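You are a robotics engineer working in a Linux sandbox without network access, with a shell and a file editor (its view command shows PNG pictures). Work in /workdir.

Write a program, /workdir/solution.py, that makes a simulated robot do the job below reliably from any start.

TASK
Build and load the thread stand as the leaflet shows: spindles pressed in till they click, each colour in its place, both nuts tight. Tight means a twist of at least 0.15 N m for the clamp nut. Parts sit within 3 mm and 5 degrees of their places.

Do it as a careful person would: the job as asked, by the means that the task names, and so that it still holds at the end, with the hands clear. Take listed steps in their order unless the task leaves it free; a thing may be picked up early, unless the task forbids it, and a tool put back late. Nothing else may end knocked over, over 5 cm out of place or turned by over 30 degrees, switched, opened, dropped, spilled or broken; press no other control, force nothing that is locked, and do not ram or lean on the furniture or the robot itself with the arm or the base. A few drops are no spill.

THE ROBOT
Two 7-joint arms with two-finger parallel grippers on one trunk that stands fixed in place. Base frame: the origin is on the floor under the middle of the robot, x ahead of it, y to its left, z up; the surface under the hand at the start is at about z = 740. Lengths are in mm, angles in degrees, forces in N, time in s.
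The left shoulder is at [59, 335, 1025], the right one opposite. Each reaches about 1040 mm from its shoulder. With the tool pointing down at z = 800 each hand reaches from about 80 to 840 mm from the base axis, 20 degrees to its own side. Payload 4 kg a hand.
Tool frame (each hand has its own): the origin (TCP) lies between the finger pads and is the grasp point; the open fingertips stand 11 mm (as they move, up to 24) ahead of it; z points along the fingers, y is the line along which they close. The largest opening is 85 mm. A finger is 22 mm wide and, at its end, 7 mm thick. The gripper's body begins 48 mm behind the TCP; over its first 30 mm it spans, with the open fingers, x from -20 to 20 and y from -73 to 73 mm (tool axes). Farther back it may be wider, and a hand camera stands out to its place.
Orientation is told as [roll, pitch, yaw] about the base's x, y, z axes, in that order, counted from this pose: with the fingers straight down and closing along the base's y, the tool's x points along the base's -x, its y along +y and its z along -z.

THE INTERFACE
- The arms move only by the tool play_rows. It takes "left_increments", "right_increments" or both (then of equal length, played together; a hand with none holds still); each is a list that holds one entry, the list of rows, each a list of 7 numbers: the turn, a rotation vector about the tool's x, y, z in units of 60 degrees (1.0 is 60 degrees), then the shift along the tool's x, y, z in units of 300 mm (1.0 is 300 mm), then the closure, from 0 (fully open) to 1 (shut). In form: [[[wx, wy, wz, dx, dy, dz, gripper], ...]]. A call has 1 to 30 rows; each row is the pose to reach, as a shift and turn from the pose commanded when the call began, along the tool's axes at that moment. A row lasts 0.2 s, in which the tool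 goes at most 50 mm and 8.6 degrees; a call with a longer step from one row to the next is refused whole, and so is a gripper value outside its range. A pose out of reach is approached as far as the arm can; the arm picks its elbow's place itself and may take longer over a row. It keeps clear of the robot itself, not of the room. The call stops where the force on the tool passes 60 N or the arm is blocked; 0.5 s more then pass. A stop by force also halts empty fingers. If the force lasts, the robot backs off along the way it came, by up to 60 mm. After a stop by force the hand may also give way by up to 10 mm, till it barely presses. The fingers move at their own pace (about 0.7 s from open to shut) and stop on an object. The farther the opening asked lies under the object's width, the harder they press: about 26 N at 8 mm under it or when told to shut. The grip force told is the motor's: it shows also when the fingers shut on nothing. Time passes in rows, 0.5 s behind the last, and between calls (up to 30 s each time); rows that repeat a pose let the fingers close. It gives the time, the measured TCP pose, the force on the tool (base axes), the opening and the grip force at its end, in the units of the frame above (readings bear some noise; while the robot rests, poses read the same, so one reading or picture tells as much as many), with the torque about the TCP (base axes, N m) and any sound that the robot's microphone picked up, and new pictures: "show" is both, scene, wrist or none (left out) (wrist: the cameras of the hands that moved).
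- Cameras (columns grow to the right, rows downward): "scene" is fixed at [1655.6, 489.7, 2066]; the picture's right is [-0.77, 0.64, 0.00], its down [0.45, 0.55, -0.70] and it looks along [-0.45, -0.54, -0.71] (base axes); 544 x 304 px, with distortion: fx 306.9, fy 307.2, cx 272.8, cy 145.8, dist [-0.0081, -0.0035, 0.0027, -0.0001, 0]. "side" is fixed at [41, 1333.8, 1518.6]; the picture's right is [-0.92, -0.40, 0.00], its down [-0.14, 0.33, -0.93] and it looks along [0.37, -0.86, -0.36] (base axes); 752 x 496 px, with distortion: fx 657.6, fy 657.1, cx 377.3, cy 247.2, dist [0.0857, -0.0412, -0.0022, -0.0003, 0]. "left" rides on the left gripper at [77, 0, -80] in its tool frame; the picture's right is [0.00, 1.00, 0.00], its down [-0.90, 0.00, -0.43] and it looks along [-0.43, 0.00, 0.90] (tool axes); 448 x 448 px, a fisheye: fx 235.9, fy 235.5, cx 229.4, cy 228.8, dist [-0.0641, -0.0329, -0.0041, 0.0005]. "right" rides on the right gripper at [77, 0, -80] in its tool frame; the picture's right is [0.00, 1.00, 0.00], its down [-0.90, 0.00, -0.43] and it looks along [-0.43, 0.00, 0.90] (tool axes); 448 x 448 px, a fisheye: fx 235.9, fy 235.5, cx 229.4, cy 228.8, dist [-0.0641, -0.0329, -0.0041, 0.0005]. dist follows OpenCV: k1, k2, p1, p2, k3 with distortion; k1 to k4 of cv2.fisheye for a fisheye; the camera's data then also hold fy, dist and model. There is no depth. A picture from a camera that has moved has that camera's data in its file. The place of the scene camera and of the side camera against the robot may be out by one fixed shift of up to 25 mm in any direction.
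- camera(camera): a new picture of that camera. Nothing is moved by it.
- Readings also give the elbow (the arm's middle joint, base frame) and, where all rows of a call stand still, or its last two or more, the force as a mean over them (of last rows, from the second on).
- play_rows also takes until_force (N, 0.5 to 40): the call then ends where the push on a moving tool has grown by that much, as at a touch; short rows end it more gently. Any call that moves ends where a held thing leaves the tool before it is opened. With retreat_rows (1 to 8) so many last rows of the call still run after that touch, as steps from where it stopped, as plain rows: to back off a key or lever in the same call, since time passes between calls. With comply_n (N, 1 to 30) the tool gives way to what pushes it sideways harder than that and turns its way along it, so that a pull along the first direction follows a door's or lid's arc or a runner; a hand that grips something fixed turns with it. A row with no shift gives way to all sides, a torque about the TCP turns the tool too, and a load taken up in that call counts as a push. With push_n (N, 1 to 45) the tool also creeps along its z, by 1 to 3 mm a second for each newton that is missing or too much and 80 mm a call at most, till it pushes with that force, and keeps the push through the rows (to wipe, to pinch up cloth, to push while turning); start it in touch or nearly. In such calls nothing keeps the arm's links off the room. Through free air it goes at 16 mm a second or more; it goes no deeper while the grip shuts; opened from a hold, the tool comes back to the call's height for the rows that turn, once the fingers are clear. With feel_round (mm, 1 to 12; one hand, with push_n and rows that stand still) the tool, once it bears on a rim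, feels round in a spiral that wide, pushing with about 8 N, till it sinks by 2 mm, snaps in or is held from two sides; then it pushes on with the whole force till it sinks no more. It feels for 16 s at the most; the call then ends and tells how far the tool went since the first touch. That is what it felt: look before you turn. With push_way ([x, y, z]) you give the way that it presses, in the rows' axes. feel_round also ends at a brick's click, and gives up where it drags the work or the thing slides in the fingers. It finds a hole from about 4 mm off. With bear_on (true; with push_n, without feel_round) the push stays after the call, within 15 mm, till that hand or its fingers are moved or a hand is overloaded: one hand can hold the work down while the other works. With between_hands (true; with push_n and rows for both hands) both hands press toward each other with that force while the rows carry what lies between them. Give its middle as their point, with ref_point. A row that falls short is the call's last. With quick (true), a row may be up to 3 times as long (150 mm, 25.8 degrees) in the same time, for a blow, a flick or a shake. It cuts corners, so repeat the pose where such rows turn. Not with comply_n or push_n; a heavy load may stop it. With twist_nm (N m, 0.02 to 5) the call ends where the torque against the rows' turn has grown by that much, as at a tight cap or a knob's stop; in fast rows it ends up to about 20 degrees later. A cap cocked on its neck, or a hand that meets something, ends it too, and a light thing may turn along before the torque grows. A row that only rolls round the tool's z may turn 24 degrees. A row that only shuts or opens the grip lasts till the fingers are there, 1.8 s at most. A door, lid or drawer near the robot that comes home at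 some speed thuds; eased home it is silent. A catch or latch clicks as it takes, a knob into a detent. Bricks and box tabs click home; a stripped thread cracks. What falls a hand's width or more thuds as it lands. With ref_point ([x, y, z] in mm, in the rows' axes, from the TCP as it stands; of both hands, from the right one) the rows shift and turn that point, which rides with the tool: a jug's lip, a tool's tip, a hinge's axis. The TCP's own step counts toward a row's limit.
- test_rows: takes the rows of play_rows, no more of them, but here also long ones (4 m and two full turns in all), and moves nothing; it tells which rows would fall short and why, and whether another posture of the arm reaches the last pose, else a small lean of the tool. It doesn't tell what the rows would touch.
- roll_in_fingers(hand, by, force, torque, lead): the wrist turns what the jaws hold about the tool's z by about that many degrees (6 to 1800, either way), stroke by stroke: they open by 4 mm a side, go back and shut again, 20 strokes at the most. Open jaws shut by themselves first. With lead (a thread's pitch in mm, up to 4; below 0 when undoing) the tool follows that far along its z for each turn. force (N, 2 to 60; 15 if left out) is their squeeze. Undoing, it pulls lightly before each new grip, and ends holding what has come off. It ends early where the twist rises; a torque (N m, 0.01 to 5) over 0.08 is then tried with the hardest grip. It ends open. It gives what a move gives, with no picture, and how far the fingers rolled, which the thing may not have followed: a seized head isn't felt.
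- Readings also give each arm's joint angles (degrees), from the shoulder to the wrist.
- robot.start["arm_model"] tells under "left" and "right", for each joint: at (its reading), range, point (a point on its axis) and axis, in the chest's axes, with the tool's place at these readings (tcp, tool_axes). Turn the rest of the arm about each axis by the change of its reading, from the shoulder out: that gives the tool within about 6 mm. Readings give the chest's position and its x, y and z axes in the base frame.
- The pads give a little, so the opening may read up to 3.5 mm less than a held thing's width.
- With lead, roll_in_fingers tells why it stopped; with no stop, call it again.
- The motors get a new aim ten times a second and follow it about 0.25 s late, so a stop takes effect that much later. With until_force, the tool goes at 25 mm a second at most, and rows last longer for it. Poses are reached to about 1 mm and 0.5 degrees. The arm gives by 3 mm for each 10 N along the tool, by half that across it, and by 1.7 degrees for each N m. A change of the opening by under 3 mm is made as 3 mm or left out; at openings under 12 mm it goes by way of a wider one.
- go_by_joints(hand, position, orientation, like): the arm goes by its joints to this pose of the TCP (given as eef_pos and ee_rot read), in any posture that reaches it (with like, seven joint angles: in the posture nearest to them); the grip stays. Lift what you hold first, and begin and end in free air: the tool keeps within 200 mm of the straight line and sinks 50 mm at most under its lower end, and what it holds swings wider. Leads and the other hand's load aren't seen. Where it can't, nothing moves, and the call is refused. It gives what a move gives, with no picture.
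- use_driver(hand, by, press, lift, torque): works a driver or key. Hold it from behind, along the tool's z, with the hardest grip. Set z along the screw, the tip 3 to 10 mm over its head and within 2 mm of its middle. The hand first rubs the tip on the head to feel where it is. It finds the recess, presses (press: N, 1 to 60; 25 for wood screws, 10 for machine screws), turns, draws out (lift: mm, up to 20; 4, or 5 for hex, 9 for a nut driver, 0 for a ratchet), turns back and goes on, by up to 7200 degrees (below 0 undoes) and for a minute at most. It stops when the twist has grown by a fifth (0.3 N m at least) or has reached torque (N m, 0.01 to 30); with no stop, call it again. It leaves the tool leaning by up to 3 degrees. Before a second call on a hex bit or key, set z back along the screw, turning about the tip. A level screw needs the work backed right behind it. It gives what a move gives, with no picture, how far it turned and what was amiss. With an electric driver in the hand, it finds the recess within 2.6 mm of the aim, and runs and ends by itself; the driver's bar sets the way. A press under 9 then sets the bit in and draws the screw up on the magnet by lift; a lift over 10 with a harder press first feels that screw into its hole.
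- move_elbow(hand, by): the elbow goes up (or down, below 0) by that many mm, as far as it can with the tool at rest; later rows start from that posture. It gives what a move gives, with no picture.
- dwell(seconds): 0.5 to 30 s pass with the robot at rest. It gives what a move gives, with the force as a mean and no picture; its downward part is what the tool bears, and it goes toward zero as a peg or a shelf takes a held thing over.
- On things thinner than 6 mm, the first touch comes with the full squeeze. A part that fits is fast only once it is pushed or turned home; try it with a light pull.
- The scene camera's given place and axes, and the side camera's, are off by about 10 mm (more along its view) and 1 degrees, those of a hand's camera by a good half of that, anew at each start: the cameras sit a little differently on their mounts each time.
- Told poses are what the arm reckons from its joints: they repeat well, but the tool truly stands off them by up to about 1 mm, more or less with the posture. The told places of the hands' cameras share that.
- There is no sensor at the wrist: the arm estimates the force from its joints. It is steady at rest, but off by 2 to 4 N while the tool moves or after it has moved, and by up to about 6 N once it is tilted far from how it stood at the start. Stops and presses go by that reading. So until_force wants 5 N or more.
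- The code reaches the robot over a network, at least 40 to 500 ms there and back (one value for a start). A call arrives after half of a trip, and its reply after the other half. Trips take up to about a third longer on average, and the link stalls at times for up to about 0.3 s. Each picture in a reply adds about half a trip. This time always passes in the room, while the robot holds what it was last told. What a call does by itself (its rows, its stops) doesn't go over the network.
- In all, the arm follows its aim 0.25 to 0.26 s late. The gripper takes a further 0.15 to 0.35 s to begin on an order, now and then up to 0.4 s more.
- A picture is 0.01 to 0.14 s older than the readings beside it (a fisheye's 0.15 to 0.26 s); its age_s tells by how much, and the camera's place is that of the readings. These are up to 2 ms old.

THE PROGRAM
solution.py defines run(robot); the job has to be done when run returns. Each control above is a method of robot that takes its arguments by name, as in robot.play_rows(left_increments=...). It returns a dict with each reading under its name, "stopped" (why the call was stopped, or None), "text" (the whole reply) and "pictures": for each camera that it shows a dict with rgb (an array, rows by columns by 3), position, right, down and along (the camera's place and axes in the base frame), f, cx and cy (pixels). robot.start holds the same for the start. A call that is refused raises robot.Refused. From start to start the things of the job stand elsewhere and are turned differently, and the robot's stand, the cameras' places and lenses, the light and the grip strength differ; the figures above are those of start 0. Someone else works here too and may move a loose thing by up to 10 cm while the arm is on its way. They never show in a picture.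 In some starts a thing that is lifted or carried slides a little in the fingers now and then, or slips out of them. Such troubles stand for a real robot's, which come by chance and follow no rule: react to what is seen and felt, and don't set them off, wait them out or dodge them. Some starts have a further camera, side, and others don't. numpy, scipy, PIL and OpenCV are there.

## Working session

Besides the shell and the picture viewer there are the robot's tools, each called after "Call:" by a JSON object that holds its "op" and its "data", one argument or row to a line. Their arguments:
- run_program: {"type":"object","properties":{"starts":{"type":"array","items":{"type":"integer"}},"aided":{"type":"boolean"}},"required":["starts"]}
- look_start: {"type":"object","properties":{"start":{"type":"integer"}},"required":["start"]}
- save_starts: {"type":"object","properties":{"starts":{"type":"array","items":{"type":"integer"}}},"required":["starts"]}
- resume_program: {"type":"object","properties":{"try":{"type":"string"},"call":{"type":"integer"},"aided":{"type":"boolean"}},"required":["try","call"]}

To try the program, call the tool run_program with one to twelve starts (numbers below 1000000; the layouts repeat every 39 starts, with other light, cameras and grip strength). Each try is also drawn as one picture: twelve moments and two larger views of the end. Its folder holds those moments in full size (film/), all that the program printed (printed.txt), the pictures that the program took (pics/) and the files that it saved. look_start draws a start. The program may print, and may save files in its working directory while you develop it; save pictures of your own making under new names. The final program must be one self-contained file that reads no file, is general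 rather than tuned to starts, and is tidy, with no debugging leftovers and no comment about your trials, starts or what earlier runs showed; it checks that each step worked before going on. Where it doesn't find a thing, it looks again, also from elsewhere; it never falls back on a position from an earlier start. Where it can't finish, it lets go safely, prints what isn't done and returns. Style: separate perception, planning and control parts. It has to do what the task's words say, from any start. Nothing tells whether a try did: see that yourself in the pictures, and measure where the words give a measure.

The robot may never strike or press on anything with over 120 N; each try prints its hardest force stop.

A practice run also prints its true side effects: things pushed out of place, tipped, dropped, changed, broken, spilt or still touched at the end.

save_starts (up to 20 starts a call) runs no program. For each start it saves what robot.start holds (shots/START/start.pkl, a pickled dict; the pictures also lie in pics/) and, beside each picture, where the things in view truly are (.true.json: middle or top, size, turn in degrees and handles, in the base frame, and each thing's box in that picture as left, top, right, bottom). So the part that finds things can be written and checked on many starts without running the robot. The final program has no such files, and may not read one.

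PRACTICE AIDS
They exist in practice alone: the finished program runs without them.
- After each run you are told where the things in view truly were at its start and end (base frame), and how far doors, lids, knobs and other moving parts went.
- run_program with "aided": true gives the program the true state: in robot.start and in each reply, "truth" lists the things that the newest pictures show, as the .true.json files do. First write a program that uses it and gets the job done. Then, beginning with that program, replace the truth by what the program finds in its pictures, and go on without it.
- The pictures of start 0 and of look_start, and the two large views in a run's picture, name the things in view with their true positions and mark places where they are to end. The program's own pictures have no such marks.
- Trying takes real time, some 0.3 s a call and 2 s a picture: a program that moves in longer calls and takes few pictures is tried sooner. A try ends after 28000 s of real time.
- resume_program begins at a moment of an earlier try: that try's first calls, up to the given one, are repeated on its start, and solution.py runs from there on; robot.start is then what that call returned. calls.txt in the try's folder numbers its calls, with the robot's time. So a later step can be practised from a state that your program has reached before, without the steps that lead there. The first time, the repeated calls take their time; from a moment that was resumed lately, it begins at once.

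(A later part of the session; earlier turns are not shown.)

```bash
cd /workdir && cat mock.py mk.sh P.py t29.py lg.sh; grep -c . tmp/hold.txt; grep spindle tmp/hold.txt | head -40
```

```text
# kinematic mock with a plain renderer: exercises the whole program's logic
import sys,os,time,importlib
from common import *
sys.path.insert(0,'/workdir')
seed=int(sys.argv[1]); trouble=float(sys.argv[2]) if len(sys.argv)>2 else 0
os.makedirs(f'/workdir/tmp/m{seed}',exist_ok=True); os.chdir(f'/workdir/tmp/m{seed}')
import solution as S
from solution import *
del print
rng=np.random.default_rng(seed)
COL={'red':(165,68,66),'yellow':(205,170,40),'blue':(65,85,160),'green':(65,130,65),'purple':(110,70,140),'teal':(60,140,136),'wood':(210,172,118),'grey':(130,130,130),'dark':(38,38,38),'pale':(205,205,205),'paper':(225,225,225),'orange':(230,135,70)}
NAMES={'spindle':'cone spindle','bobbin':'spare bobbin','nut':'clamp nut','guide bar':'thread guide bar','post':'square post'}
class Robot:
    class Refused(Exception): pass
    def __init__(s,n):
        s.start=load(n); s.cam={h:s.start['pictures'][h] for h in HANDS}; s.o={k:v for k,v in s.start.items() if k not in('pictures','arm_model')}; s.o['time']=0
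        s.m={h:ArmModel(s.start,h) for h in HANDS}; s.q={h:np.array(s.o[h+'_joint angles']) for h in HANDS}; s.T={h:s.m[h].forward(s.q[h])[0] for h in HANDS}
        s.gap={h:85. for h in HANDS}; s.held={h:None for h in HANDS}; s.turns={}; s.rays={}
        bar=[t for t in truth(n) if 'bar' in t['name']][0]; C=np.array(bar['centre'])+[153,0,4]; C[2]=770; s.B=pose_of(C); at=lambda x,y,z: pose_of((C[0]+x,C[1]+y,z))
        s.fix=[Thing(BASE,s.B),Thing(MAT,at(48,0,740)),Thing(RACK,at(-49,-265,752)),Thing(HOLDER,at(65,-270,752)),Thing(LEAFLET,at(229,215,752)),Thing(BAR_REST,at(-153,0,762)@turn(UP,90))]
        s.things=[Thing(POST,at(65,-270+y,752)) for y in(-40,40)]+[Thing(BAR,at(-153,0,762)@turn(UP,90))]
        K={k.name:k for k in [*CONES,SPINDLE,NUT,BOBBIN]}
        if n in DS and seed<39: s.things+=[Thing(K[a],p) for a,p,_ in pickle.load(open(f'/workdir/tmp/found{n}.pkl','rb')) if a in K]
        else:
            for t in truth(n) if seed<39 else []:
                k=K.get({v:a for a,v in NAMES.items()}.get(t['name'],t['name'].replace('mini ','')))
                if k:
                    u=Thing(k,resting(k,t['tilt'],t['yaw']-90 if k is SPINDLE else 90)); u.pose=shifted(u.pose,t['centre']-u.middle); s.things.append(u)
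            for k,side in [(c,1) for c in CONES]+[(BOBBIN,1)]+[(SPINDLE,-1)]*6+[(NUT,-1)]*2:
                if sum(t.kind is k for t in s.things)>=sum(q.kind is k for q in STEPS): continue
                while True:
                    p=C+(rng.uniform(-190,170),side*rng.uniform(130,400),0); tilt=rng.choice([106]*6+[39]) if k is SPINDLE else k.tilts[1]*(rng.random()<0.15)
                    t=Thing(k,shifted(resting(k,tilt,rng.uniform(0,360),752),p*(1,1,0)))
                    if s.terrain().height(apply(t.pose,k.skin),16).max()<753: s.things.append(t); break
        s.mount={h:np.r_[rng.normal(0,4,3),rng.normal(0,.4,3)] for h in HANDS}
    def solids(s,wo=None): return [Scene.TABLE_TOP]+[q for t in s.fix+s.things if t is not wo for q in t.solids]
    def terrain(s,wo=None): return Terrain(s.solids(wo))
    def out(s,h,stopped=None,text=''):
        T=s.T[h]; s.o[h+'_eef_pos']=T[:3,3].copy(); s.o[h+'_ee_rot']=Rotation.from_matrix(T[:3,:3]@TOOL_DOWN).as_euler('xyz',degrees=True); s.o[h+'_joint angles']=s.q[h]; s.o[h+'_finger_gap']=round(s.gap[h],1)
        s.o['text']=text+(stopped or ''); s.o['stopped']=stopped; return dict(s.o)
    def place_of(s,t,tol):
        for st in STEPS:
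            P=s.B@st.place
            if st.kind is t.kind and norm((t.like(P)-P)[:2,3])<tol and t.like(P)[2,3]<P[2,3]+70 and t.like(P)[2,3]>P[2,3]-8: return P
    def floor(s,t,ter,tol=1.6):
        P=s.place_of(t,tol)
        if P is not None: return t.like(P)[2,3]-P[2,3]-(6 if t.kind is NUT and s.turns.get(t,0)<2100 else 0)
        if t.kind is POST and t.tilt<5 and min(norm((t.pose[:3,3]-apply(s.fix[3].pose,p))[:2]) for p in HOLDER_PLACES)<2: return t.pose[2,3]-752
        if t.kind is BAR and t.pose[2,3]<790: return t.pose[2,3]-762
        return ter.room(t.pose[None],[(t.kind.skin,0,0)])[0]
    def goto(s,h,T):
        s.T[h]=T; s.q[h]=s.m[h].settle(s.q[h],T,2)
        if s.held[h]: s.held[h][0].pose=T@s.held[h][1]
    def fall(s,t,scatter=0):
        P=s.place_of(t,1.6)
        if P is not None and not scatter: t.pose=shifted(t.pose,-s.floor(t,None)*UP); return
        if not scatter and t.kind in(POST,BAR): t.pose=shifted(t.pose,-s.floor(t,s.terrain(t))*UP); return
        k=t.kind; tilt=t.tilt if not(k.reversible and t.tilt>90) else 180-t.tilt; az=angle_about(UP,X,t.pose[:3,2]); ter=s.terrain(t); m=t.middle
        tilt=rng.choice([106] if k is SPINDLE else k.tilts) if scatter else (0 if tilt<60 else 90) if k.reversible else min(k.tilts,key=lambda a:abs(a-tilt))
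        for i in range(500):
            t.pose=shifted(resting(k,tilt,rng.uniform(0,360) if scatter else az,0),(m+rng.normal(0,scatter*(1+i/100),3))*(1,1,0)); g=ter.height(apply(t.pose,k.skin),2*bool(scatter))
            if not scatter or np.ptp(g)<1 and g.max() in(752,770): break
        t.pose=shifted(t.pose,g.max()*UP)
    def play_rows(s,until_force=None,push_n=None,push_way=None,feel_round=None,**kw):
        h='left' if 'left_increments' in kw else 'right'; T0=s.T[h]; rows=kw[h+'_increments'][0]; assert 1<=len(rows)<=30; s.o['time']+=0.8; want=85*(1-rows[-1][6]); text=''
        t=s.held[h][0] if s.held[h] else None; ter=s.terrain(t)
        if t and want>s.gap[h]: s.held[h]=None; s.fall(t); t=None
        if not t:
            if want<s.gap[h]:
                for u in s.things:
                    p=apply(inverse(T0)@u.pose,skin_of(u.kind.solids,2)); tip=fingertip(u.kind.grips[0].width); c=(abs(p[:,0])<11)&(abs(p[:,1])<s.gap[h]/2)&(p[:,2]<tip)&(p[:,2]>tip-37)
                    if c.any() and want<4:
                        H=inverse(T0)@u.pose; H[1,3]-=(p[c,1].max()+p[c,1].min())/2; s.held[h]=(u,H); want=min((g.width for g in u.kind.grips),key=lambda w:abs(w-np.ptp(p[c,1]))); t=u; ter=s.terrain(u); break
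            s.gap[h]=want
        if push_n:
            s.o['time']+=1.2; P=s.place_of(t,4.5 if feel_round else 1.6) if t else None
            if P is not None:
                s.goto(h,shifted(T0,(P-t.like(P))[:3,3]*(1,1,0))); s.goto(h,shifted(s.T[h],-s.floor(t,ter)*UP)); text='heard: snap' if t.kind is SPINDLE else ''
            return s.out(h,None,text)
        for r in rows:
            T=nudged(T0,np.r_[np.array(r[3:6])*300,np.array(r[:3])*60]); d=inverse(s.T[h])@T; v=turn_vector(d)
            assert norm(d[:3,3])<=50 and (norm(v)<=8.6 or norm(v[:2])<0.1 and norm(v)<24),(d,v)
            s.goto(h,T); s.o['time']+=0.2
            if s.m[h].spare(s.q[h])<0: S.log('MOCK joint limit',s.q[h].round())
            if t:
                f=s.floor(t,ter)
                if f<0 and until_force: s.goto(h,shifted(T,-f*UP)); return s.out(h,'the force on the tool changed')
                if f<-2.5 and norm(d[:2,3])>1 and d[2,3]>0: S.log('MOCK carried thing hits',round(f,1))
                if not until_force and len(rows)>4 and rng.random()<trouble*0.01:
                    s.held[h]=None; s.gap[h]=0; s.fall(t,30); S.log('MOCK dropped',t.middle.round(),round(t.tilt)); return s.out(h,'the held thing left the tool')
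            f=ter.room(T[None],[(p,0,0) for p,_,_ in hand_shape(round(s.gap[h]))])[0]
            if f<-1 and (norm(d[:2,3])>6 or f>-8 or t): S.log('MOCK hand hits',round(f,1))
        if not t and len(rows)>6 and rng.random()<trouble*0.1:
            u=min(s.things,key=lambda u:norm(u.middle-s.T[h][:3,3]))
            if s.place_of(u,3) is None and u.kind not in(POST,BAR): s.fall(u,45); S.log('MOCK moved',u.kind.name,u.middle.round(),round(u.tilt))
        return s.out(h)
    def roll_in_fingers(s,hand,by,lead=0,torque=None):
        t=min(s.things,key=lambda u:norm(u.middle-s.T[hand][:3,3])); s.held[hand]=None; s.gap[hand]=38; n=min(1000,2170-s.turns.get(t,0)); s.turns[t]=s.turns.get(t,0)+n; s.o['time']+=60
        t.pose=shifted(t.pose,-n/360*UP); s.goto(hand,shifted(s.T[hand],-n/360*lead*UP)); return s.out(hand,'the twist at the wrist rose' if n<1000 else None,f'fingers rolled: {n}\n')
    def go_by_joints(s,hand,position,orientation,like):
        s.q[hand]=np.array(like); s.goto(hand,s.m[hand].forward(s.q[hand])[0]); S.log('MOCK go_by_joints'); return s.out(hand)
    def camera(s,camera):
        c=dict(s.cam[camera]); T=s.T[camera]; told=T@pose_of(LENS_IN_TOOL,np.array([[0,1,0],[-.9026,0,-.4305],[-.4305,0,.9026]]).T); P=nudged(told,s.mount[camera])
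        if camera not in s.rays:
            o=(grid(np.arange(448),np.arange(448))[:,::-1]-(c['cx'],c['cy']))/(c['f'],c['fy']); a=np.linspace(0,1.25,200); th=np.interp(norm(o),a*np.polyval(np.r_[c['dist'][::-1],1],a*a),a)
            s.rays[camera]=np.c_[unit(o)*np.sin(th)[:,None],np.cos(th)]
        W=s.rays[camera]@P[:3,:3].T; e=P[:3,3]; Z=np.where(W[:,2]<-.01,(740-e[2])/W[:,2],1e5); I=np.tile(np.array(COL['wood'],float),(len(W),1))
        L=[(q,COL['dark']) for q in [q.moved(T) for q in finger_ends(s.gap[camera])+finger_links(s.gap[camera])+[PALM]]]
        for t in s.fix+s.things:
            L+=[(q.moved(t.pose),COL[t.kind.look]) for q in t.kind.solids]+[(Solid(t.pose@q.pose,q.half+(0,0,.3),q.radii),(15,15,15)) for q in t.kind.openings]
            L+=[(q.moved(t.pose),COL[l]) for q,l in zip(t.kind.extras,{BASE:('paper','orange','pale'),LEAFLET:('paper',)}.get(t.kind,()))]
        for q,col in L:
            d=q.pose[:3,3]-e; r=norm(q.half)/norm(d); i=np.flatnonzero(W@unit(d)>np.sqrt(1-r*r)) if r<1 else np.arange(len(W))
            parts=[q] if not q.radii or q.radii[0]==q.radii[1] else [Solid(q.pose@pose_of((0,0,q.half[2]*(2*k-4)/5)),np.array([rr,rr,q.half[2]/5]),(rr,rr)) for k in range(5) for rr in [q.radii[0]+(q.radii[1]-q.radii[0])*(k+.5)/5]]
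            for p in parts:
                z=p.entry(e,W[i]); k=(z<Z[i])&(z>0); j=i[k]; Z[j]=z[k]; loc=apply(inverse(p.pose),e+W[j]*z[k,None]); top=abs(abs(loc[:,2])-p.half[2])<0.01
                I[j]=np.array(col)*np.where(top&(len(parts)==1),1,.8)[:,None]
        im=cv2.GaussianBlur(I.reshape(448,448,3),(0,0),.7)+rng.normal(0,1.5,(448,448,3)); s.o['time']+=.3
        c.update(rgb=np.clip(im,0,255).astype(np.uint8),position=told[:3,3],right=told[:3,0],down=told[:3,1],along=told[:3,2])
        return {'pictures':{camera:c},'truth':[dict(name=NAMES.get(t.kind.name,t.kind.name.replace('cone','mini cone')),centre=t.middle.round(1).tolist(),tilt=round(t.tilt)) for t in s.things]}
r=Robot(seed%39); t=time.time()
if os.environ.get('ORACLE'):
    class V: n=0
    def pic(self,arm): v=V(); v.tool=arm.measured; v.hand=arm.hand; return v
    def fb(self,v): self.base=r.B; return True
    def cal(self,h,v): self.bases[h]=r.B; return True
    def ff(self,v): self.fixtures={t.kind:t for t in r.fix}
    def fp(self,v,kinds,c,h):
        for t in r.things:
            if t.kind in kinds and r.place_of(t,2) is None and all(norm(u.middle-t.middle)>8 for u in self.loose): self.loose.append(Thing(t.kind,t.pose.copy(),1))
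    def rc(self,th,v):
        t=min(r.things,key=lambda u:norm(u.middle-th.middle)); ok=norm(t.middle-th.middle)<8
        if ok: th.pose=t.pose.copy()
        return ok
    Lookout.picture=pic; Scene.find_base=fb; Scene.calibrate=cal; Scene.find_fixtures=ff; Scene.find_parts=fp; Scene.recheck=rc; Scene.shows_in_place=lambda *a:True; Scene.hold_in=lambda s,v,k,h,*a:h; S._print=lambda *a:None
S.run(r)
print(seed,'time',round(r.o['time']),'real',round(time.time()-t),'placed',sum(r.place_of(u,2) is not None for u in r.things),'of',len(r.things))
#!/bin/bash
# mk.sh seeds... : runs the mock on two processors and sums up
cd /workdir; export OMP_NUM_THREADS=1
echo "$@" | tr ' ' '\n' | xargs -P2 -I{} sh -c 'timeout 900 python3 mock.py {} ${TROUBLE:-0} | tail -1 | tr "\n" " "; echo detours $(grep -c detour tmp/m{}/log.txt); grep -E "!!|MOCK|Error" tmp/m{}/log.txt | cut -c8-90 | sed "s/Setback with//; s/hits.*/hits/" | uniq -c | head -${N:-6}'
# offline access to the program's parts
import sys,time
from common import *
exec(''.join(open('/workdir/src/'+f).read() for f in ('a_geometry.py','b_hand.py','b_kit.py','c_sight.py','c_scene.py','d_motion.py','d_grasp.py')))
np.set_printoptions(precision=2,suppress=True,linewidth=200)
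def views_of(s):
    d=data(s); bench=d['C']+grid(np.arange(-200,121,20),np.arange(-400,401,20),(-18,))
    V=[]
    for sh in d['shots']:
        v=View(sh['pic'],sh['hand'],sh['tool'],sh['gap'],np.zeros(6),bench); v.tag=sh['tag']; v.side=sh['hand']; V.append(v)
    return d,V
def draw(view,things,centre=None,r=40,size=240,txt=None):
    c=view.project(things[0].middle if centre is None else centre); k=size/(2*r)
    M=np.array([[k,0,size/2-k*c[0]],[0,k,size/2-k*c[1]]]); im=cv2.warpAffine(view.rgb,M,(size,size),flags=cv2.INTER_CUBIC)
    for t in things:
        p,_,_=outline(t.kind,apply(inverse(t.pose),view.eye),3.0)
        for u in (view.project(apply(t.pose,p))-c)*k+size/2: cv2.circle(im,(int(round(u[0])),int(round(u[1]))),1,(0,255,0),-1)
    return label(im,txt) if txt is not None else im
def calibrated(s):
    d,V=views_of(s); f=f'/workdir/tmp/cal{s}.pkl'
    try: M=pickle.load(open(f,'rb'))
    except OSError:
        M={h:calibrate([v for v in V if v.side==h],pose_of(d['C'])) for h in HANDS}; pickle.dump(M,open(f,'wb'))
    for v in V: v.remount(M[v.side][1])
    return d,V,M
KINDS={k.name:k for k in [*CONES,SPINDLE,NUT,BOBBIN,POST,BAR,BASE]}
def dev(path):
    if isinstance(path,int): path=sorted(glob.glob(f'/workdir/runs/*_start{path}'))[-1]
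    D=pickle.load(open(path+'/dev.pkl','rb')); D['path']=path; return D
def scene_of(e):
    sc=Scene(); sc.base,sc.bases,sc.mounts=e['base'],e['bases'],e['mounts']; mk=lambda L:[Thing(KINDS[a],p,s) for a,p,s in L]
    sc.loose=mk(e['loose']); sc.built=mk(e['built']); return sc
def view_of(D,n,sc):
    v=D['views'][n]; p=dict(v['pic']); p['rgb']=cv2.imdecode(p['png'],1); w=sc.view(p,v['hand'],v['tool'],v['gap']); w.n=n; w.truth=v['truth']; return w
def models_of(s): st=load(s%39); return [ArmModel(st,h) for h in HANDS]
NAMES={'spindle':'cone spindle','bobbin':'spare bobbin','nut':'clamp nut','guide bar':'thread guide bar','post':'square post'}
def true_of(thing,truth):
    n=NAMES.get(thing.kind.name,thing.kind.name.replace('cone','mini cone')); T=[t for t in truth or [] if t['name']==n]
    return min(T,key=lambda t:norm(thing.middle-t['centre'])) if T else None
def err(thing,truth):
    t=true_of(thing,truth)
    return 'no truth' if t is None else '%s tilt %s/%.0f'%((np.array(t['centre'])-thing.middle).round(1).tolist(),t['tilt'],thing.tilt)
from P import *
# in-hand fits against the truth, in the tool's frame
for s in sys.argv[1:]:
    D=dev(int(s))
    for e in D['events']:
        if e['name']!='hold': continue
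        sc=scene_of(e); v=view_of(D,e['views'][0],sc); k=KINDS[e['kind']]; ex=Thing(k,v.tool@inverse(e['hold'])); tr=true_of(ex,v.truth)
        if int(s)==3 and v.n>110: continue
        t=time.time(); F=hold_in(v,k,e['hold']); t=time.time()-t; b=max(F[1:],key=lambda f:f.support); R=v.tool[:3,:3]
        d=lambda f:'%5.1f %5.1f %4.0f'%(*((f.middle-ex.middle)@R)[[0,2]],angle_about(R[:,1],ex.pose[:3,2],f.pose[:3,2]))
        print('%2s %3d %-7s'%(s,v.n,k.name.split()[-1]),'true','%5.1f %5.1f %4.0f'%(*((tr['centre']-ex.middle)@R)[[0,2]],tr['tilt']-ex.tilt) if tr and norm(tr['centre']-ex.middle)<60 else ' '*16,'| near',d(F[0]),'%.2f'%F[0].support,'| far',d(b),'%.2f'%b.support,'%.1fs'%t)
#!/bin/bash
# lg.sh start from to [width] [run]: the log between two times, shortened
d=$(ls -d /workdir/runs/${5:-*}_start$1 | tail -1)
awk -v a=$2 -v b=$3 '$1>=a && $1<=b' $d/log.txt | sed "s/; the commanded.*//; s/stopped in row/row/; s/(right hand)//; s/(left hand)//; s/the force on the tool changed by as much as was asked/TOUCH/; s/{'until_force'/{uf/; s/ real [0-9]*//; s/\.0\b//g; s/the [a-z]* tool went since the first touch/went/; s/'//g; s/  */ /g; s/> play //; s/hardest press of base, trunk or arm so far/hp/; s/it sank and bears again, or is held from two sides/SANK/" | cut -c1-${4:-170}
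175
 0  22 spindle true   1.5   0.4   -0 | near   0.8   1.0    1 0.27 | far  -7.8  30.5   12 0.83 0.3s
 0  25 spindle true  -0.3   1.0   -0 | near  -0.3  -0.1    0 0.52 | far   7.9  23.9   28 0.44 0.3s
 0  28 spindle true   0.0   1.7   -0 | near   0.3   0.8    1 0.64 | far  -0.5  22.9   32 0.81 0.3s
 0  35 spindle true   0.2   1.6    1 | near   1.3   0.7    0 0.84 | far  -5.9  31.3  -28 0.58 0.3s
 0  38 spindle true  -0.5   0.7   -0 | near  -0.0   0.5    0 0.91 | far  -0.0   0.5    0 0.91 0.5s
 0  41 spindle true  -0.9   1.2    1 | near   0.2   0.2   -0 0.39 | far  -4.2  10.2   -4 0.61 0.4s
 0  49 spindle true   1.0  -0.7   -0 | near   0.8   0.7    0 0.20 | far  -4.9  28.8   24 0.41 0.4s
 0  56 spindle true  -1.2   1.8   -0 | near  -0.0  -0.1   -0 0.42 | far  -6.2  13.8   -0 0.64 0.4s
 0  59 spindle true  -1.8  -0.5   -1 | near  -0.5   0.4    0 0.96 | far  -6.1   8.8   -4 0.73 0.3s
 0  66 spindle true  -0.6   1.4    1 | near   0.2   0.2    1 0.39 | far  24.0  12.4  -16 0.05 0.3s
 3  22 spindle true  -0.4   0.7    2 | near   0.1   0.1    0 0.18 | far  25.4  26.6   27 0.26 0.3s
 3  25 spindle true   0.6   3.6    2 | near   0.7   0.9    1 0.36 | far  -7.9  30.4   28 0.45 0.4s
 3  28 spindle true  -0.6   1.4   -0 | near  -0.6  -0.3   -1 0.89 | far  -2.6   3.5   -3 0.89 0.4s
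 3  36 spindle true   0.2   0.4    0 | near  -0.3  -0.1    0 0.97 | far   0.4  -1.9    3 0.99 0.4s
 3  39 spindle true   0.1   1.1   -0 | near   0.4   0.1    1 0.44 | far  -9.1  20.9  -25 0.24 0.2s
 3  42 spindle true  -0.3   1.1   -3 | near  -0.1   0.2    0 0.25 | far -15.8  28.8  -28 0.42 0.3s
 3  45 spindle true  -0.1   1.2   -0 | near  -0.1  -0.2   -1 0.89 | far  -2.2   3.8   -0 0.76 0.3s
 3  53 spindle true  -1.2   0.5   -0 | near  -0.9  -0.6   -0 0.29 | far -11.2  29.4   20 0.46 0.3s
 3  56 spindle true  -0.4   0.3    1 | near  -1.2  -0.4   -0 0.98 | far  -7.0   9.8    4 0.71 0.3s
 3  63 spindle true   0.7   0.8    0 | near   0.3  -0.3    0 0.96 | far -16.8  17.4    4 0.53 0.4s
 3  66 spindle true  -0.7   0.3   -0 | near  -1.3  -0.9   -0 0.97 | far  -2.3  -0.1   -3 0.97 0.4s
 5  22 spindle true  -1.4   0.9    1 | near  -0.7  -0.5   -0 0.21 | far  23.7  29.6   31 0.34 0.3s
 5  25 spindle true  -0.3   0.8    3 | near  -0.8  -0.3    1 0.55 | far  -4.3  -6.2   24 0.94 0.3s
 5  28 spindle true   0.4   0.5   -0 | near  -0.6  -0.1   -1 0.89 | far  -0.6  -0.1   -1 0.89 0.4s
 5  31 spindle true  -0.3  -0.5    0 | near  -0.8  -0.6    0 0.93 | far  -0.2  -1.8    1 0.94 0.3s
 5  34 spindle true   0.1   1.2    1 | near  -0.8  -0.1   -1 0.89 | far  -3.8   6.1   -0 0.79 0.3s
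 5  37 spindle true   0.3   0.1    0 | near  -0.1  -0.0   -0 0.12 | far -19.0  33.3   15 0.26 0.3s
 5  40 spindle true  -1.5   1.5    1 | near  -0.4  -0.1    1 0.40 | far -12.1  31.5   12 0.80 0.2s
 5  43 spindle true  -0.7   1.6   -0 | near   0.2   0.2 -180 0.32 | far  21.4   1.9  180 0.31 0.3s
 5  46 spindle true  -0.6   0.4   -0 | near  -0.5  -0.3    0 0.98 | far  -0.5  -0.3    0 0.98 0.3s
 5  49 spindle true   0.1   0.8    1 | near  -0.1   0.1   -1 0.93 | far  -1.0   2.6   -8 0.74 0.3s
 6  22 spindle true   1.7  -0.5   -0 | near   0.7   0.4   -0 0.87 | far   4.4  -4.3    3 0.91 0.3s
 6  30 spindle true   0.6   1.1    1 | near   0.6   0.3    0 0.90 | far  -2.0  16.1   12 0.92 0.3s
 6  38 spindle true  -1.2   0.5   -0 | near  -0.7   0.3   -1 0.93 | far  -3.3   6.1   -3 0.72 0.4s
 6  41 spindle true  -0.7   0.5    0 | near   0.8   0.7    0 0.98 | far  -4.1  27.2   20 0.78 0.3s
 6  44 spindle true   0.6   1.3    1 | near   0.4   0.3   -1 0.93 | far  -2.0   5.4   -0 0.99 0.3s
 6  52 spindle true  -0.2   0.2   -0 | near   1.0   0.8   -0 0.97 | far  -3.1  29.2   24 0.73 0.3s
 6  55 spindle true   0.2   1.1    1 | near  -0.4  -0.2   -0 0.32 | far  -9.0   3.3   -8 0.79 0.3s
 6  63 spindle true   1.3   0.0    0 | near   1.6   0.6   -0 1.00 | far   4.5   2.7   20 0.95 0.3s
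 6  66 spindle true  -1.5  -0.1    1 | near  -1.4  -0.4   -0 0.70 | far -14.7  27.6    8 0.69 0.3s
```

View /workdir/start0/pics/000_side.png

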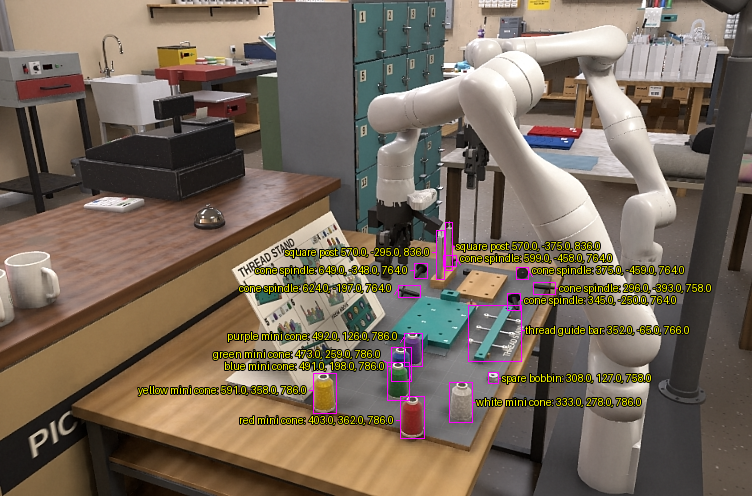

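```bash
cd /workdir && grep -v spindle tmp/hold.txt | awk '$1==3||$1==5||$1==9' | cut -c1-110; for s in 3 5 9; do echo == $s; grep -E '!!' runs/014_start$s/log.txt | cut -c1-130 | head -24; done
```

```text
 3  69 bobbin  true   0.5  -0.8    1 | near   0.4   0.6   -0 0.69 | far  16.9   2.9  -25 0.78 0.3s
 3  72 cone    true  -0.7  -0.3   -0 | near  -0.4   0.3   -0 0.86 | far   7.8  20.6  -32 0.59 0.5s
 3  75 cone    true  -1.2  -0.2    1 | near  -0.4  -0.3   -0 0.97 | far   8.2   9.3  -22 0.67 0.5s
 3  78 cone    true  -0.7  -0.3   -0 | near  -0.9   0.1   -1 0.82 | far -15.2  19.2   12 0.61 0.4s
 3  81 cone    true   0.2   0.5   -0 | near   0.5   0.7   -0 0.95 | far  -0.7  36.1  -24 0.50 0.5s
 3  84 cone    true  -0.2  -0.3   -0 | near   0.2  -0.1   -0 0.93 | far   3.4  30.0  -25 0.67 0.5s
 3  87 cone    true  -0.0  -0.5   -0 | near   0.1   0.1    0 0.90 | far   9.4   8.5  -22 0.66 0.5s
 3  90 post    true   0.4  34.5   12 | near  -2.5  -0.4   -2 0.17 | far  10.3  13.3  -24 0.88 0.4s
 3  99 post    true  -2.1   0.4    3 | near   0.3   0.2    1 0.71 | far  -2.0  31.2  -11 0.76 0.4s
 3 100 post    true  -2.9  -8.7    4 | near   0.4   0.1    0 0.36 | far  -9.7  33.2  -11 0.72 0.5s
 5  53 bobbin  true  -0.6  -2.1   18 | near  -1.0  -0.6   -0 0.51 | far   1.8  -4.8  -24 0.62 0.2s
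 5  56 cone    true   0.1   1.0   -0 | near   0.1   0.3   -0 0.97 | far   0.6  32.5  -26 0.56 0.4s
 5  59 cone    true   0.1   0.5   -0 | near   0.1   0.1    0 0.99 | far   1.0  35.1  -26 0.69 0.4s
 5  67 cone    true   0.8   0.5    0 | near  -0.2  -0.2    1 0.88 | far   0.1  -0.9    3 0.90 0.4s
 5  70 cone    true  -1.6   3.3   -0 | near  -0.3   0.7    0 0.96 | far   3.8   2.4   17 0.74 0.4s
 5  71 cone    true  -2.3   3.2    2 | near  -1.0  -0.2    2 0.71 | far   3.4   6.0   16 0.80 0.4s
 5  74 cone    true  -1.0   2.2   -0 | near  -0.2   0.2    1 0.94 | far  -2.1   2.7    0 0.91 0.5s
 5  77 cone    true  -0.1   0.6   -0 | near   0.1   0.2    0 0.98 | far   1.9  28.9  -25 0.54 0.4s
 5  80 cone    true   0.4   0.4   -0 | near   0.1  -0.3    0 0.91 | far   1.0   0.6    5 0.89 0.4s
 5  83 cone    true  -1.0   0.1   -0 | near  -0.4   0.0   -0 0.96 | far   4.5  19.9  -25 0.59 0.4s
 5  86 post    true   0.0   0.8   -0 | near  -0.7  -0.2   -0 0.84 | far  15.8  13.8  -14 0.47 0.4s
 9  65 bobbin  true   0.5  -0.1   -0 | near   0.5   0.5   -0 0.72 | far  17.4   5.3  -28 0.75 0.3s
 9  68 cone    true   1.0   0.8    1 | near   0.7   1.0   -0 0.93 | far  -0.6  16.4  -33 0.61 0.6s
 9  71 cone    true  -0.8  -0.1   -0 | near  -0.3  -0.0   -1 0.81 | far -18.6  23.2   28 0.59 0.5s
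 9  74 cone    true  -0.8  -0.5   -0 | near   0.0   0.4   -0 0.94 | far   3.7  27.6  -29 0.65 0.6s
 9  77 cone    true -12.8  20.0   32 | near   1.2   1.3   -0 0.24 | far -17.3  23.7  -32 0.64 0.6s
 9  78 cone    true   7.8  16.0   82 | near   1.0   0.5    1 0.34 | far  14.6   5.6  -28 0.50 0.6s
 9  84 cone    true   1.0  -0.8   -0 | near   0.4  -0.0   -0 0.94 | far  -7.4   5.3    0 0.86 0.5s
 9  87 cone    true  -0.9   0.5    1 | near  -0.3   0.8   -1 0.84 | far  -1.5   2.0    0 0.85 0.6s
 9  90 cone    true   0.4   0.7   -0 | near   0.7   1.1   -0 0.88 | far   0.0   1.9    0 0.90 0.7s
 9  93 post    true  -0.6   0.8   -0 | near  -0.3   0.3   -0 0.98 | far   7.2  24.3   -7 0.94 0.6s
 9  96 post    true   0.4   1.0   -0 | near   0.6   0.4    0 0.90 | far  19.0  -7.2  -19 0.57 0.5s
 9  99 bar     true  -0.1   0.2   -0 | near   0.0   0.1   -0 0.98 | far  -6.0   1.6    0 0.96 0.7s
 9 102 nut     true                  | near   1.5   0.1   -0 0.96 | far   3.3  -2.4   -4 0.98 0.3s
 9 105 nut     true                  | near   0.5  -0.0    0 0.95 | far  -0.7   1.8   -7 0.81 0.3s
 9 108 nut     true                  | near  -0.5  -0.6    0 1.00 | far  -4.1   1.9  -32 1.00 0.3s
 9 115 nut     true                  | near  -1.2  -0.8   -1 0.88 | far -22.3  22.9  -24 0.47 0.3s
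== 3
 206.6 !! Setback with spindle 3: the fingers did not get hold of it
 368.7 !! Setback with spindle 5: the fingers did not get hold of it
 463.7 !! Setback with spindle 6: it is not where it was seen
 784.2 !! Setback with the left post: it has slipped out of the fingers
 799.4 !! Setback with the left post: there is no way to grip it as it was seen
 844.5 !! Setback with the left post: it does not go home
 879.2 !! Setback with the left post: it is not where it was seen
1013.0 !! Setback with the left post: it lies otherwise than it seemed
1068.7 !! Setback with the left post: it does not go home
1134.3 !! Setback with the left post: it does not go home
1190.2 !! Setback with the left post: it does not go home
1244.7 !! Setback with the left post: it does not go home
1295.4 !! Setback with the left post: it does not go home
1295.4 !! Stopped: the left post could not be fitted. Not done: the left post, the right post, the guide bar, the left nut, the ri
== 5
 465.3 !! Setback with the bobbin: it lies otherwise than it seemed
 574.8 !! Setback with the blue cone: the left hand did not get there: stopped in row 9 (left hand): the held thing left the tool;
 674.5 !! Setback with the blue cone: it does not go home
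 892.9 !! Setback with the right post: the right hand did not get there: stopped in row 12 (right hand): the held thing left the t
 910.8 !! Setback with the right post: there is no way to grip it as it was seen
 922.0 !! Setback with the right post: there is no way to grip it as it was seen
 933.4 !! Setback with the right post: there is no way to grip it as it was seen
 944.5 !! Setback with the right post: there is no way to grip it as it was seen
 956.8 !! Setback with the right post: there is no way to grip it as it was seen
 969.4 !! Setback with the right post: there is no way to grip it as it was seen
 982.2 !! Setback with the right post: there is no way to grip it as it was seen
 994.2 !! Setback with the right post: there is no way to grip it as it was seen
1005.9 !! Setback with the right post: there is no way to grip it as it was seen
1005.9 !! Stopped: the right post could not be fitted. Not done: the right post, the guide bar, the left nut, the right nut.
== 9
 323.5 !! Setback with spindle 5: the fingers did not get hold of it
 400.1 !! Setback with spindle 6: the fingers did not get hold of it
 624.6 !! Setback with the green cone: it does not go home
 631.9 !! Setback with the green cone: it has slipped out of the fingers
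1111.8 !! Setback with the right nut: it is not where it was seen
```

```bash
cd /workdir && for s in 0 2 6 12 13 17 20 21 31; do echo == $s; grep -E '!!' runs/014_start$s/log.txt | cut -c1-140 | uniq -f1 -c | head -12; done; ./lg.sh 3 755 800 190 014
```

```text
== 0
      1  206.3 !! Setback with spindle 3: it is not where it was seen
      1  326.6 !! Setback with spindle 5: the fingers did not get hold of it
      1  388.0 !! Setback with spindle 5: it is not where it was seen
      1  475.6 !! Setback with spindle 6: it is not where it was seen
      1  568.9 !! Setback with the red cone: the fingers did not get hold of it
== 2
      1   19.9 !! Stopped: the base is not to be seen. Not done: spindle 1, spindle 2, spindle 3, spindle 4, spindle 5, spindle 6, the bobbin, the r
== 6
      1  140.7 !! Setback with spindle 2: the fingers did not get hold of it
      1  209.3 !! Setback with spindle 3: the fingers did not get hold of it
      1  350.6 !! Setback with spindle 5: the fingers did not get hold of it
      1  462.2 !! Setback with spindle 6: the fingers did not get hold of it
      1  892.2 !! Setback with the guide bar: it does not go home
      1 1177.9 !! Setback with the right nut: it is not where it was seen
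== 12
      1  191.3 !! Setback with spindle 2: the fingers did not get hold of it
      1  297.4 !! Setback with spindle 3: the fingers did not get hold of it
      1  408.7 !! Setback with spindle 4: the fingers did not get hold of it
      1  511.2 !! Setback with spindle 5: the fingers did not get hold of it
== 13
      1  134.3 !! Setback with spindle 1: it does not go home
      1  151.8 !! Setback with spindle 1: it is not where it was seen
      1  197.4 !! Setback with spindle 1: it does not go home
      2  215.4 !! Setback with spindle 1: it is not where it was seen
      1  276.9 !! Setback with spindle 1: the right hand did not get there: stopped in row 12 (right hand): the held thing left the tool; the comman
      1  304.5 !! Setback with spindle 1: it is not where it was seen
      1  374.1 !! Setback with spindle 1: the fingers did not get hold of it
      1  411.6 !! Setback with spindle 1: it does not go home
      1  411.6 !! Stopped: spindle 1 could not be fitted. Not done: spindle 1, spindle 2, spindle 3, spindle 4, spindle 5, spindle 6, the bobbin, th
== 17
      2  155.3 !! Setback with spindle 2: it does not go home
      1  363.4 !! Setback with spindle 4: the fingers did not get hold of it
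      1  487.2 !! Setback with spindle 6: it is not where it was seen
      1  530.5 !! Setback with the bobbin: it is not where it was seen
      1  561.5 !! Setback with the bobbin: the fingers did not get hold of it
      1  581.2 !! Setback with the bobbin: it is not where it was seen
      2  609.0 !! Setback with the bobbin: the fingers did not get hold of it
      4  681.8 !! Setback with the bobbin: it is not where it was seen
      1  770.9 !! Setback with the bobbin: the fingers did not get hold of it
      1  770.9 !! Stopped: the bobbin could not be fitted. Not done: the bobbin, the red cone, the yellow cone, the blue cone, the green cone, the w
== 20
      1  373.1 !! Setback with spindle 6: the fingers did not get hold of it
      1 1024.3 !! Setback with the right nut: it is not where it was seen
      5 1033.5 !! Setback with the right nut: the left arm finds no way there
      1 1086.1 !! Setback with the right nut: it is not where it was seen
== 21
      1  139.8 !! Setback with spindle 2: the right hand did not get there: stopped in row 16 (right hand): the force on the tool passed its limit a
      1  150.4 !! Setback with spindle 2: it is not where it was seen
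      1  168.5 !! Setback with spindle 2: the right hand did not get there: stopped in row 16 (right hand): the force on the tool passed its limit a
      1  172.1 !! Setback with spindle 2: the right hand did not get there: stopped in row 4 (right hand): the force on the tool passed its limit at
      1  180.7 !! Setback with spindle 2: the right hand did not get there: stopped in row 26 (right hand): the arm was blocked (hand on something o
      1  188.4 !! Setback with spindle 2: the right hand did not get there: stopped in row 25 (right hand): the arm was blocked (hand on something o
== 31
      1   25.8 !! Stopped: the base is not to be seen. Not done: spindle 1, spindle 2, spindle 3, spindle 4, spindle 5, spindle 6, the bobbin, the r
 756.5 l 19 [328.6,479.7,1099.4] [0,0,90] F [-0,0,2] gap 85.3 
 763.2 r 29 [570,-295.9,959.5] [0,0,90] F [1,-2,-1] gap 85.3 
 763.2 recheck True view 89 0.77 moved [0,0.2,-0] true-seen [-0,0.9,-0.8] tilt 0/0
 765.2 r 1 [570,-296,959.7] [0,0,90] F [1,-2,-1] gap 28.1 
 766.2 r 2 [570,-296.6,925.1] [0,0,89] F [2,0,-0] gap 28.1 
 768.6 r 9 {uf: 10} [570.6,-295.7,891.2] [0,0,89] F [1,-1,-0] gap 28.1 
 769.8 r 1 [570.2,-296.6,891.2] [0,0,89] F [1,-1,-0] gap 14 
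 776.8 r 30 [538.5,-123.4,991.7] [1,-2,-138] F [2,-2,-1] gap 8.1 
 782.7 r 27 [505.2,63.3,942.7] [-1,-0,-0] F [1,-3,17] gap 8.1 
 782.7 hold view 90 change [0,0,0] 0 true-seen [-0.2,-14.7,-34.3] tilt 13/1
 784.2 r 11 {uf: 10} [506.2,63.7,944] [-1,-0,-0] F [-1,-4,5] gap 7.5 ["row 4 : TOUCH
 784.2 !! Setback with the left post: it has slipped out of the fingers
 786.2 r 1 [506.5,62.2,944.6] [-2,-0,-0] F [0,-1,-1] gap 28.1 
 787.7 r 4 [505.7,65.3,1011.6] [-0,-0,-0] F [1,-0,-0] gap 28.1 
 789.5 r 1 [505.7,65.4,1011.9] [-0,-0,-0] F [1,-0,0] gap 85.3 
 792.3 r 10 [464.3,119,930.1] [-11,-12,46] F [0,0,-1] gap 85.3 
 797.4 r 22 [566.6,57.1,928.4] [-3,-6,-60] F [0,0,0] gap 85.3 
 799.4 r 6 [589.6,-80.6,892.2] [0,17,-60] F [1,-1,-0] gap 85.3 
 799.4 search [506,64,752] (190, 190) 3 views 1s
 799.4 found post [506,74,778] 0.43 true-seen [-2.3,23.5,7.9] tilt 112/90
 799.4 !! Setback with the left post: there is no way to grip it as it was seen
```

```bash
cd /workdir && grep -n -A14 "def hold_in" old/src_014/c_scene.py; grep -v spindle tmp/hold.txt | awk '{for(i=1;i<=NF;i++) if($i=="near"){print $3, $(i+4)}}' | sort -k1,1 -k2,2n | awk '{a[$1]=a[$1]" "$2} END{for(k in a) print k, a[k]}' | cut -c1-150; ./lg.sh 6 872 945 170 014; cat t16.py
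```

```text
107:    def hold_in(self, view, kind, hold):
108-        """The tool's pose in the frame of the thing that it holds, as the view shows it."""
109-        return hold
110-
111-
112-def support_in(views, thing, others):
113-    return fitted(thing, views, np.full(6, 0.3), others, reaches=(2, 2)).support
nut  0.70 0.86 0.88 0.95 0.95 0.96 0.96 0.96 0.97 0.98 0.98 0.98 0.99 1.00
bobbin  0.51 0.66 0.69 0.70 0.71 0.72 0.78 0.91
cone  0.24 0.34 0.71 0.81 0.81 0.82 0.84 0.85 0.85 0.86 0.86 0.87 0.87 0.88 0.88 0.88 0.89 0.90 0.90 0.90 0.90 0.91 0.91 0.91 0.91 0.91 0.92 0.92 0.93
post  0.17 0.36 0.61 0.69 0.71 0.82 0.84 0.86 0.87 0.90 0.93 0.94 0.97 0.98
bar  0.88 0.94 0.97 0.98 0.98 0.98 1.00
 874.8 r 9 {uf: 10} [505.1,19.4,949.1] [-0,-10,90] F [2,-0,2] gap 22 ["row 4 : TOUCH
 874.8 height 24.9
 892.2 r 6 {push_n: 12, feel_round: 6} [506.6,25.7,949.1] [-0,-10,90] F [-3,-1,8] gap 22 [went: [1.2, 6.6, 0]]
 892.2 height 24.8
 892.2 !! Setback with the guide bar: it does not go home
 899.4 r 30 [378.1,-28.9,904.2] [4,-8,-123] F [-1,-0,-1] gap 22 
 902.6 r 12 [351,-40.6,800.5] [-0,-10,-90] F [-0,1,-0] gap 22 
 902.6 hold view 97 change [0,0,0] 0 true-seen [0.1,-7.1,-6.2] tilt 0/0
 905.6 r 6 {uf: 10} [350.9,-40.3,786.2] [-0,-10,-90] F [0,-0,-1] gap 22 ["row 6 : TOUCH
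 905.6 height -0.2
 907.2 r 1 [351.1,-40.2,786.2] [-0,-10,-90] F [-0,0,-0] gap 36.4 
 909.1 r 4 [351.1,-34.1,855.9] [-0,-10,-90] F [-0,1,1] gap 36.4 
 911 r 1 [351,-34,855.4] [-0,-10,-90] F [-0,1,0] gap 84.8 
 911 PLAN the guide bar right direct cost 1.4 from [352,-7,772] tilt 0 tool 10 10 hold [33.5,0,18] w 22 36 36 0.2s
 913.4 r 3 [351.8,-34.8,855.5] [0,-10,-90] F [-0,0,0] gap 84.8 
 913.4 recheck True view 99 0.92 moved [-0.9,-1.9,-3.3] true-seen [-0,-5.8,-2.8] tilt 0/0
 915.8 r 1 [351.8,-34.8,855.5] [0,-10,-90] F [-1,0,0] gap 36 
 917.1 r 2 [350.8,-36.2,817] [-0,-10,-90] F [-1,1,2] gap 36 
 919.9 r 9 {uf: 10} [350.9,-43,782.8] [0,-10,-90] F [-1,1,2] gap 36 
 922.6 r 1 [351.2,-42.8,783.3] [0,-10,-90] F [-0,1,1] gap 22 
 927 r 17 [504.7,-47.3,951.5] [0,-10,-90] F [-1,-1,-0] gap 22 
 927 hold view 100 change [0,0,0] 0 true-seen [0.3,-6.3,-3] tilt 0/0
 929.3 r 9 {uf: 10} [505,-46.9,946] [0,-10,-90] F [-0,0,2] gap 22 ["row 5 : TOUCH
 929.3 height 21.6
 942 r 6 {push_n: 12, feel_round: 6} [502.6,-40.5,927.1] [0,-10,-90] F [-0,-1,2] gap 22 [went: [-2.6, 5.6, -19], row 6 : SANK
 942 height 2.6
 943.4 r 1 [502.6,-40.4,927] [0,-10,-90] F [-0,-1,2] gap 36.4 
from P import *
# can each loose thing be taken, with all others still there?
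NAMES={'cone spindle':'spindle','spare bobbin':'bobbin'}
def layout(n):
    C=np.array([t for t in truth(n) if 'bar' in t['name']][0]['centre'])+[153,0,4]; C[2]=770; at=lambda x,y,z: pose_of((C[0]+x,C[1]+y,z)); sc=Scene(); sc.base=pose_of(C)
    sc.fixtures={t.kind:t for t in [Thing(BASE,sc.base),Thing(MAT,at(48,0,740)),Thing(RACK,at(-49,-265,752)),Thing(HOLDER,at(65,-270,752)),Thing(LEAFLET,at(229,215,752))]}
    sc.loose=[Thing(POST,at(65,-270+y,752)) for y in(-40,40)]+[Thing(BAR,at(-153,0,762)@turn(UP,90))]
    for t in truth(n):
        k=KINDS.get(NAMES.get(t['name'],t['name'].replace('mini ','')))
        if k and k is not BAR:
            u=Thing(k,resting(k,t['tilt'],t['yaw']-90 if k is SPINDLE else 180 if n==17 else 90)); u.pose=shifted(u.pose,t['centre']-u.middle)
            if all(norm(u.middle-v.middle)>5 for v in sc.loose): sc.loose.append(u)
    if n in DS: sc.loose+=[Thing(NUT,p) for a,p,_ in pickle.load(open(f'tmp/found{n}.pkl','rb')) if a=='nut']
    return sc
if __name__=='__main__':
  for n in map(int,sys.argv[1:]):
    sc=layout(n); M=models_of(n); out=[]; t0=time.time()
    for th in sc.loose:
        pl=Planner(th,Terrain(sc.solids(th)),M,'right',0); cs=[]
        for g in th.kind.grips:
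            leg=Leg(pl,g,pl.starts,pl.starts); m=pl._cheapest([leg],0.)[1]; cs.append(m.cost/2 if m else np.inf)
            if cs[0]<5: break
        if cs[0]>=5: out.append('%s%s t%.0f %s'%(th.kind.name[:5],(th.middle-sc.base[:3,3])[:2].round().astype(int).tolist(),th.tilt,'/'.join('%.1f'%c for c in cs)))
    print(n,sc.base[:2,3].astype(int),len(sc.loose),' | '.join(out),flush=True)
```

```bash
cd /workdir && for s in 0 3 5 6 9 12 17 20; do awk '/PLAN/{n=$3" "$4" "$5; d=($0~/direct/)} /height/{ if(d) printf "%s:%s ", (n~/spindle/?"S":substr(n,5,3)), $3}' runs/014_start$s/log.txt; echo; done | cut -c1-420; grep -h feel_round runs/014_start*/log.txt | sed 's/.*gap [0-9.]*//; s/[-0-9.]\+//g; s/left\|right//g; s/; the commanded.*//' | sort | uniq -c | sort -rn | cut -c1-230 | head
```

```text
S:9.9 S:1.5 S:1.5 S:12.0 S:1.8 S:1.8 S:12.0 S:11.3 bob:12.1 bob:-0.1 red:-0.1 red:-0.1 yel:-0.2 yel:-0.2 blu:0.1 blu:0.1 gre:0.1 gre:0.1 whi:-0.3 whi:-0.3 pur:-0.2 pur:-0.2 lef:30.2 lef:-0.1 rig:0.1 rig:0.1 gui:0.3 gui:0.3 lef:11.0 lef:6.0 rig:11.0 rig:5.4 
S:9.9 S:-0.1 S:0.6 S:0.6 S:0.7 S:0.7 S:1.3 S:1.3 S:8.6 S:0.4 S:-0.1 S:-0.1 bob:-0.5 bob:-0.5 red:0.6 red:0.6 yel:0.3 yel:0.3 blu:0.3 blu:0.3 gre:1.2 gre:1.2 whi:0.5 whi:0.5 pur:0.2 pur:0.2 lef:39.7 lef:32.7 lef:16.0 lef:17.1 lef:15.1 lef:2.5 lef:31.1 lef:28.7 lef:-0.8 lef:29.0 lef:16.5 lef:-3.0 lef:31.1 lef:27.1 lef:0.0 lef:30.0 lef:26.3 lef:1.2 
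S:1.9 S:1.9 S:1.7 S:1.7 S:9.9 S:0.9 S:0.9 S:11.6 S:2.4 S:1.6 S:1.6 bob:1.3 bob:1.3 red:0.1 red:0.1 yel:0.2 yel:0.2 blu:3.3 blu:3.3 blu:0.3 blu:2.7 blu:2.7 gre:0.2 gre:0.2 whi:0.1 whi:0.1 pur:0.3 pur:0.3 lef:-0.2 lef:-0.2 
S:-0.4 S:-0.4 S:0.4 S:0.4 S:0.8 S:0.8 S:2.4 S:2.4 S:2.5 S:2.5 S:-0.4 S:-0.4 bob:-0.5 bob:-0.5 red:0.6 red:0.6 yel:0.2 yel:0.2 blu:0.2 blu:0.2 gre:0.2 gre:0.2 whi:0.2 whi:0.2 pur:1.6 pur:1.6 lef:0.2 lef:0.2 rig:0.0 rig:0.0 gui:24.9 gui:24.8 gui:-0.2 gui:21.6 gui:2.6 lef:5.6 lef:5.6 rig:6.0 rig:6.0 
S:11.9 S:10.4 S:3.0 S:3.0 S:1.2 S:1.2 S:1.5 S:1.5 S:9.6 bob:0.5 bob:0.5 red:0.8 red:0.8 yel:0.9 yel:0.9 blu:0.8 blu:0.8 gre:44.2 gre:21.9 gre:1.1 gre:1.1 whi:1.5 whi:1.5 pur:1.8 pur:1.8 lef:1.3 lef:1.3 rig:0.0 rig:0.0 gui:-0.2 gui:-0.2 lef:6.4 lef:6.4 rig:5.1 rig:5.1 
S:0.9 S:0.9 S:0.6 S:0.6 S:0.7 S:0.7 S:-0.4 S:-0.4 S:9.7 S:1.7 S:1.7 bob:0.1 bob:0.1 red:0.7 red:0.7 yel:0.6 yel:0.6 blu:0.8 blu:0.8 gre:0.2 gre:0.2 whi:0.2 whi:0.2 pur:3.3 pur:2.9 lef:-0.3 lef:-0.3 rig:-0.1 rig:-0.1 gui:-1.5 gui:-1.5 lef:4.5 lef:4.5 rig:4.4 rig:4.4 
S:0.6 S:0.6 S:12.9 S:12.4 S:3.4 S:9.9 S:7.9 S:-1.5 S:0.4 S:0.4 S:1.8 S:1.8 S:1.8 S:1.8 S:1.6 S:1.6 S:2.2 S:2.2 
S:8.7 S:9.4 S:10.5 S:10.7 S:2.0 S:2.0 S:1.2 S:1.2 bob:-0.7 bob:-0.7 red:0.2 red:0.2 yel:0.6 yel:0.6 blu:0.5 blu:0.5 gre:0.4 gre:0.4 whi:0.4 whi:0.4 pur:0.4 pur:0.4 lef:30.1 lef:0.3 rig:0.1 rig:0.1 gui:-0.8 gui:-0.8 lef:6.6 lef:6.6 rig:4.8 rig:4.8 
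     16  ['the  tool went since the first touch: [, , ]']
     14  ['the  tool went since the first touch: [, , ]', 'heard: snap', 'stopped in row  ( hand): it sank and bears again, or is held from two sides
      5  ['the  tool went since the first touch: [, , ]', 'stopped in row  ( hand): it sank and bears again, or is held from two sides
      1  ['the  tool went since the first touch: [, , ]', 'the  forearm leant on something, up to  N']
      1  ['the  tool went since the first touch: [, , ]', 'the  forearm leant on something, up to  N', 'hardest press of base, trunk or arm so far:  N']
      1  ['the  tool went since the first touch: [, , ]', 'the  forearm leant on something, up to  N', 'hardest press of base, trunk or arm so far:  N', 'stops so far: ', 'stopped in row  ( hand): the arm was blocked (forearm on s
      1  ['the  tool went since the first touch: [, , ]', 'hardest press of base, trunk or arm so far:  N', 'stops so far: ', 'stopped in row  ( hand): it sank and bears again, or is held from two sides
```

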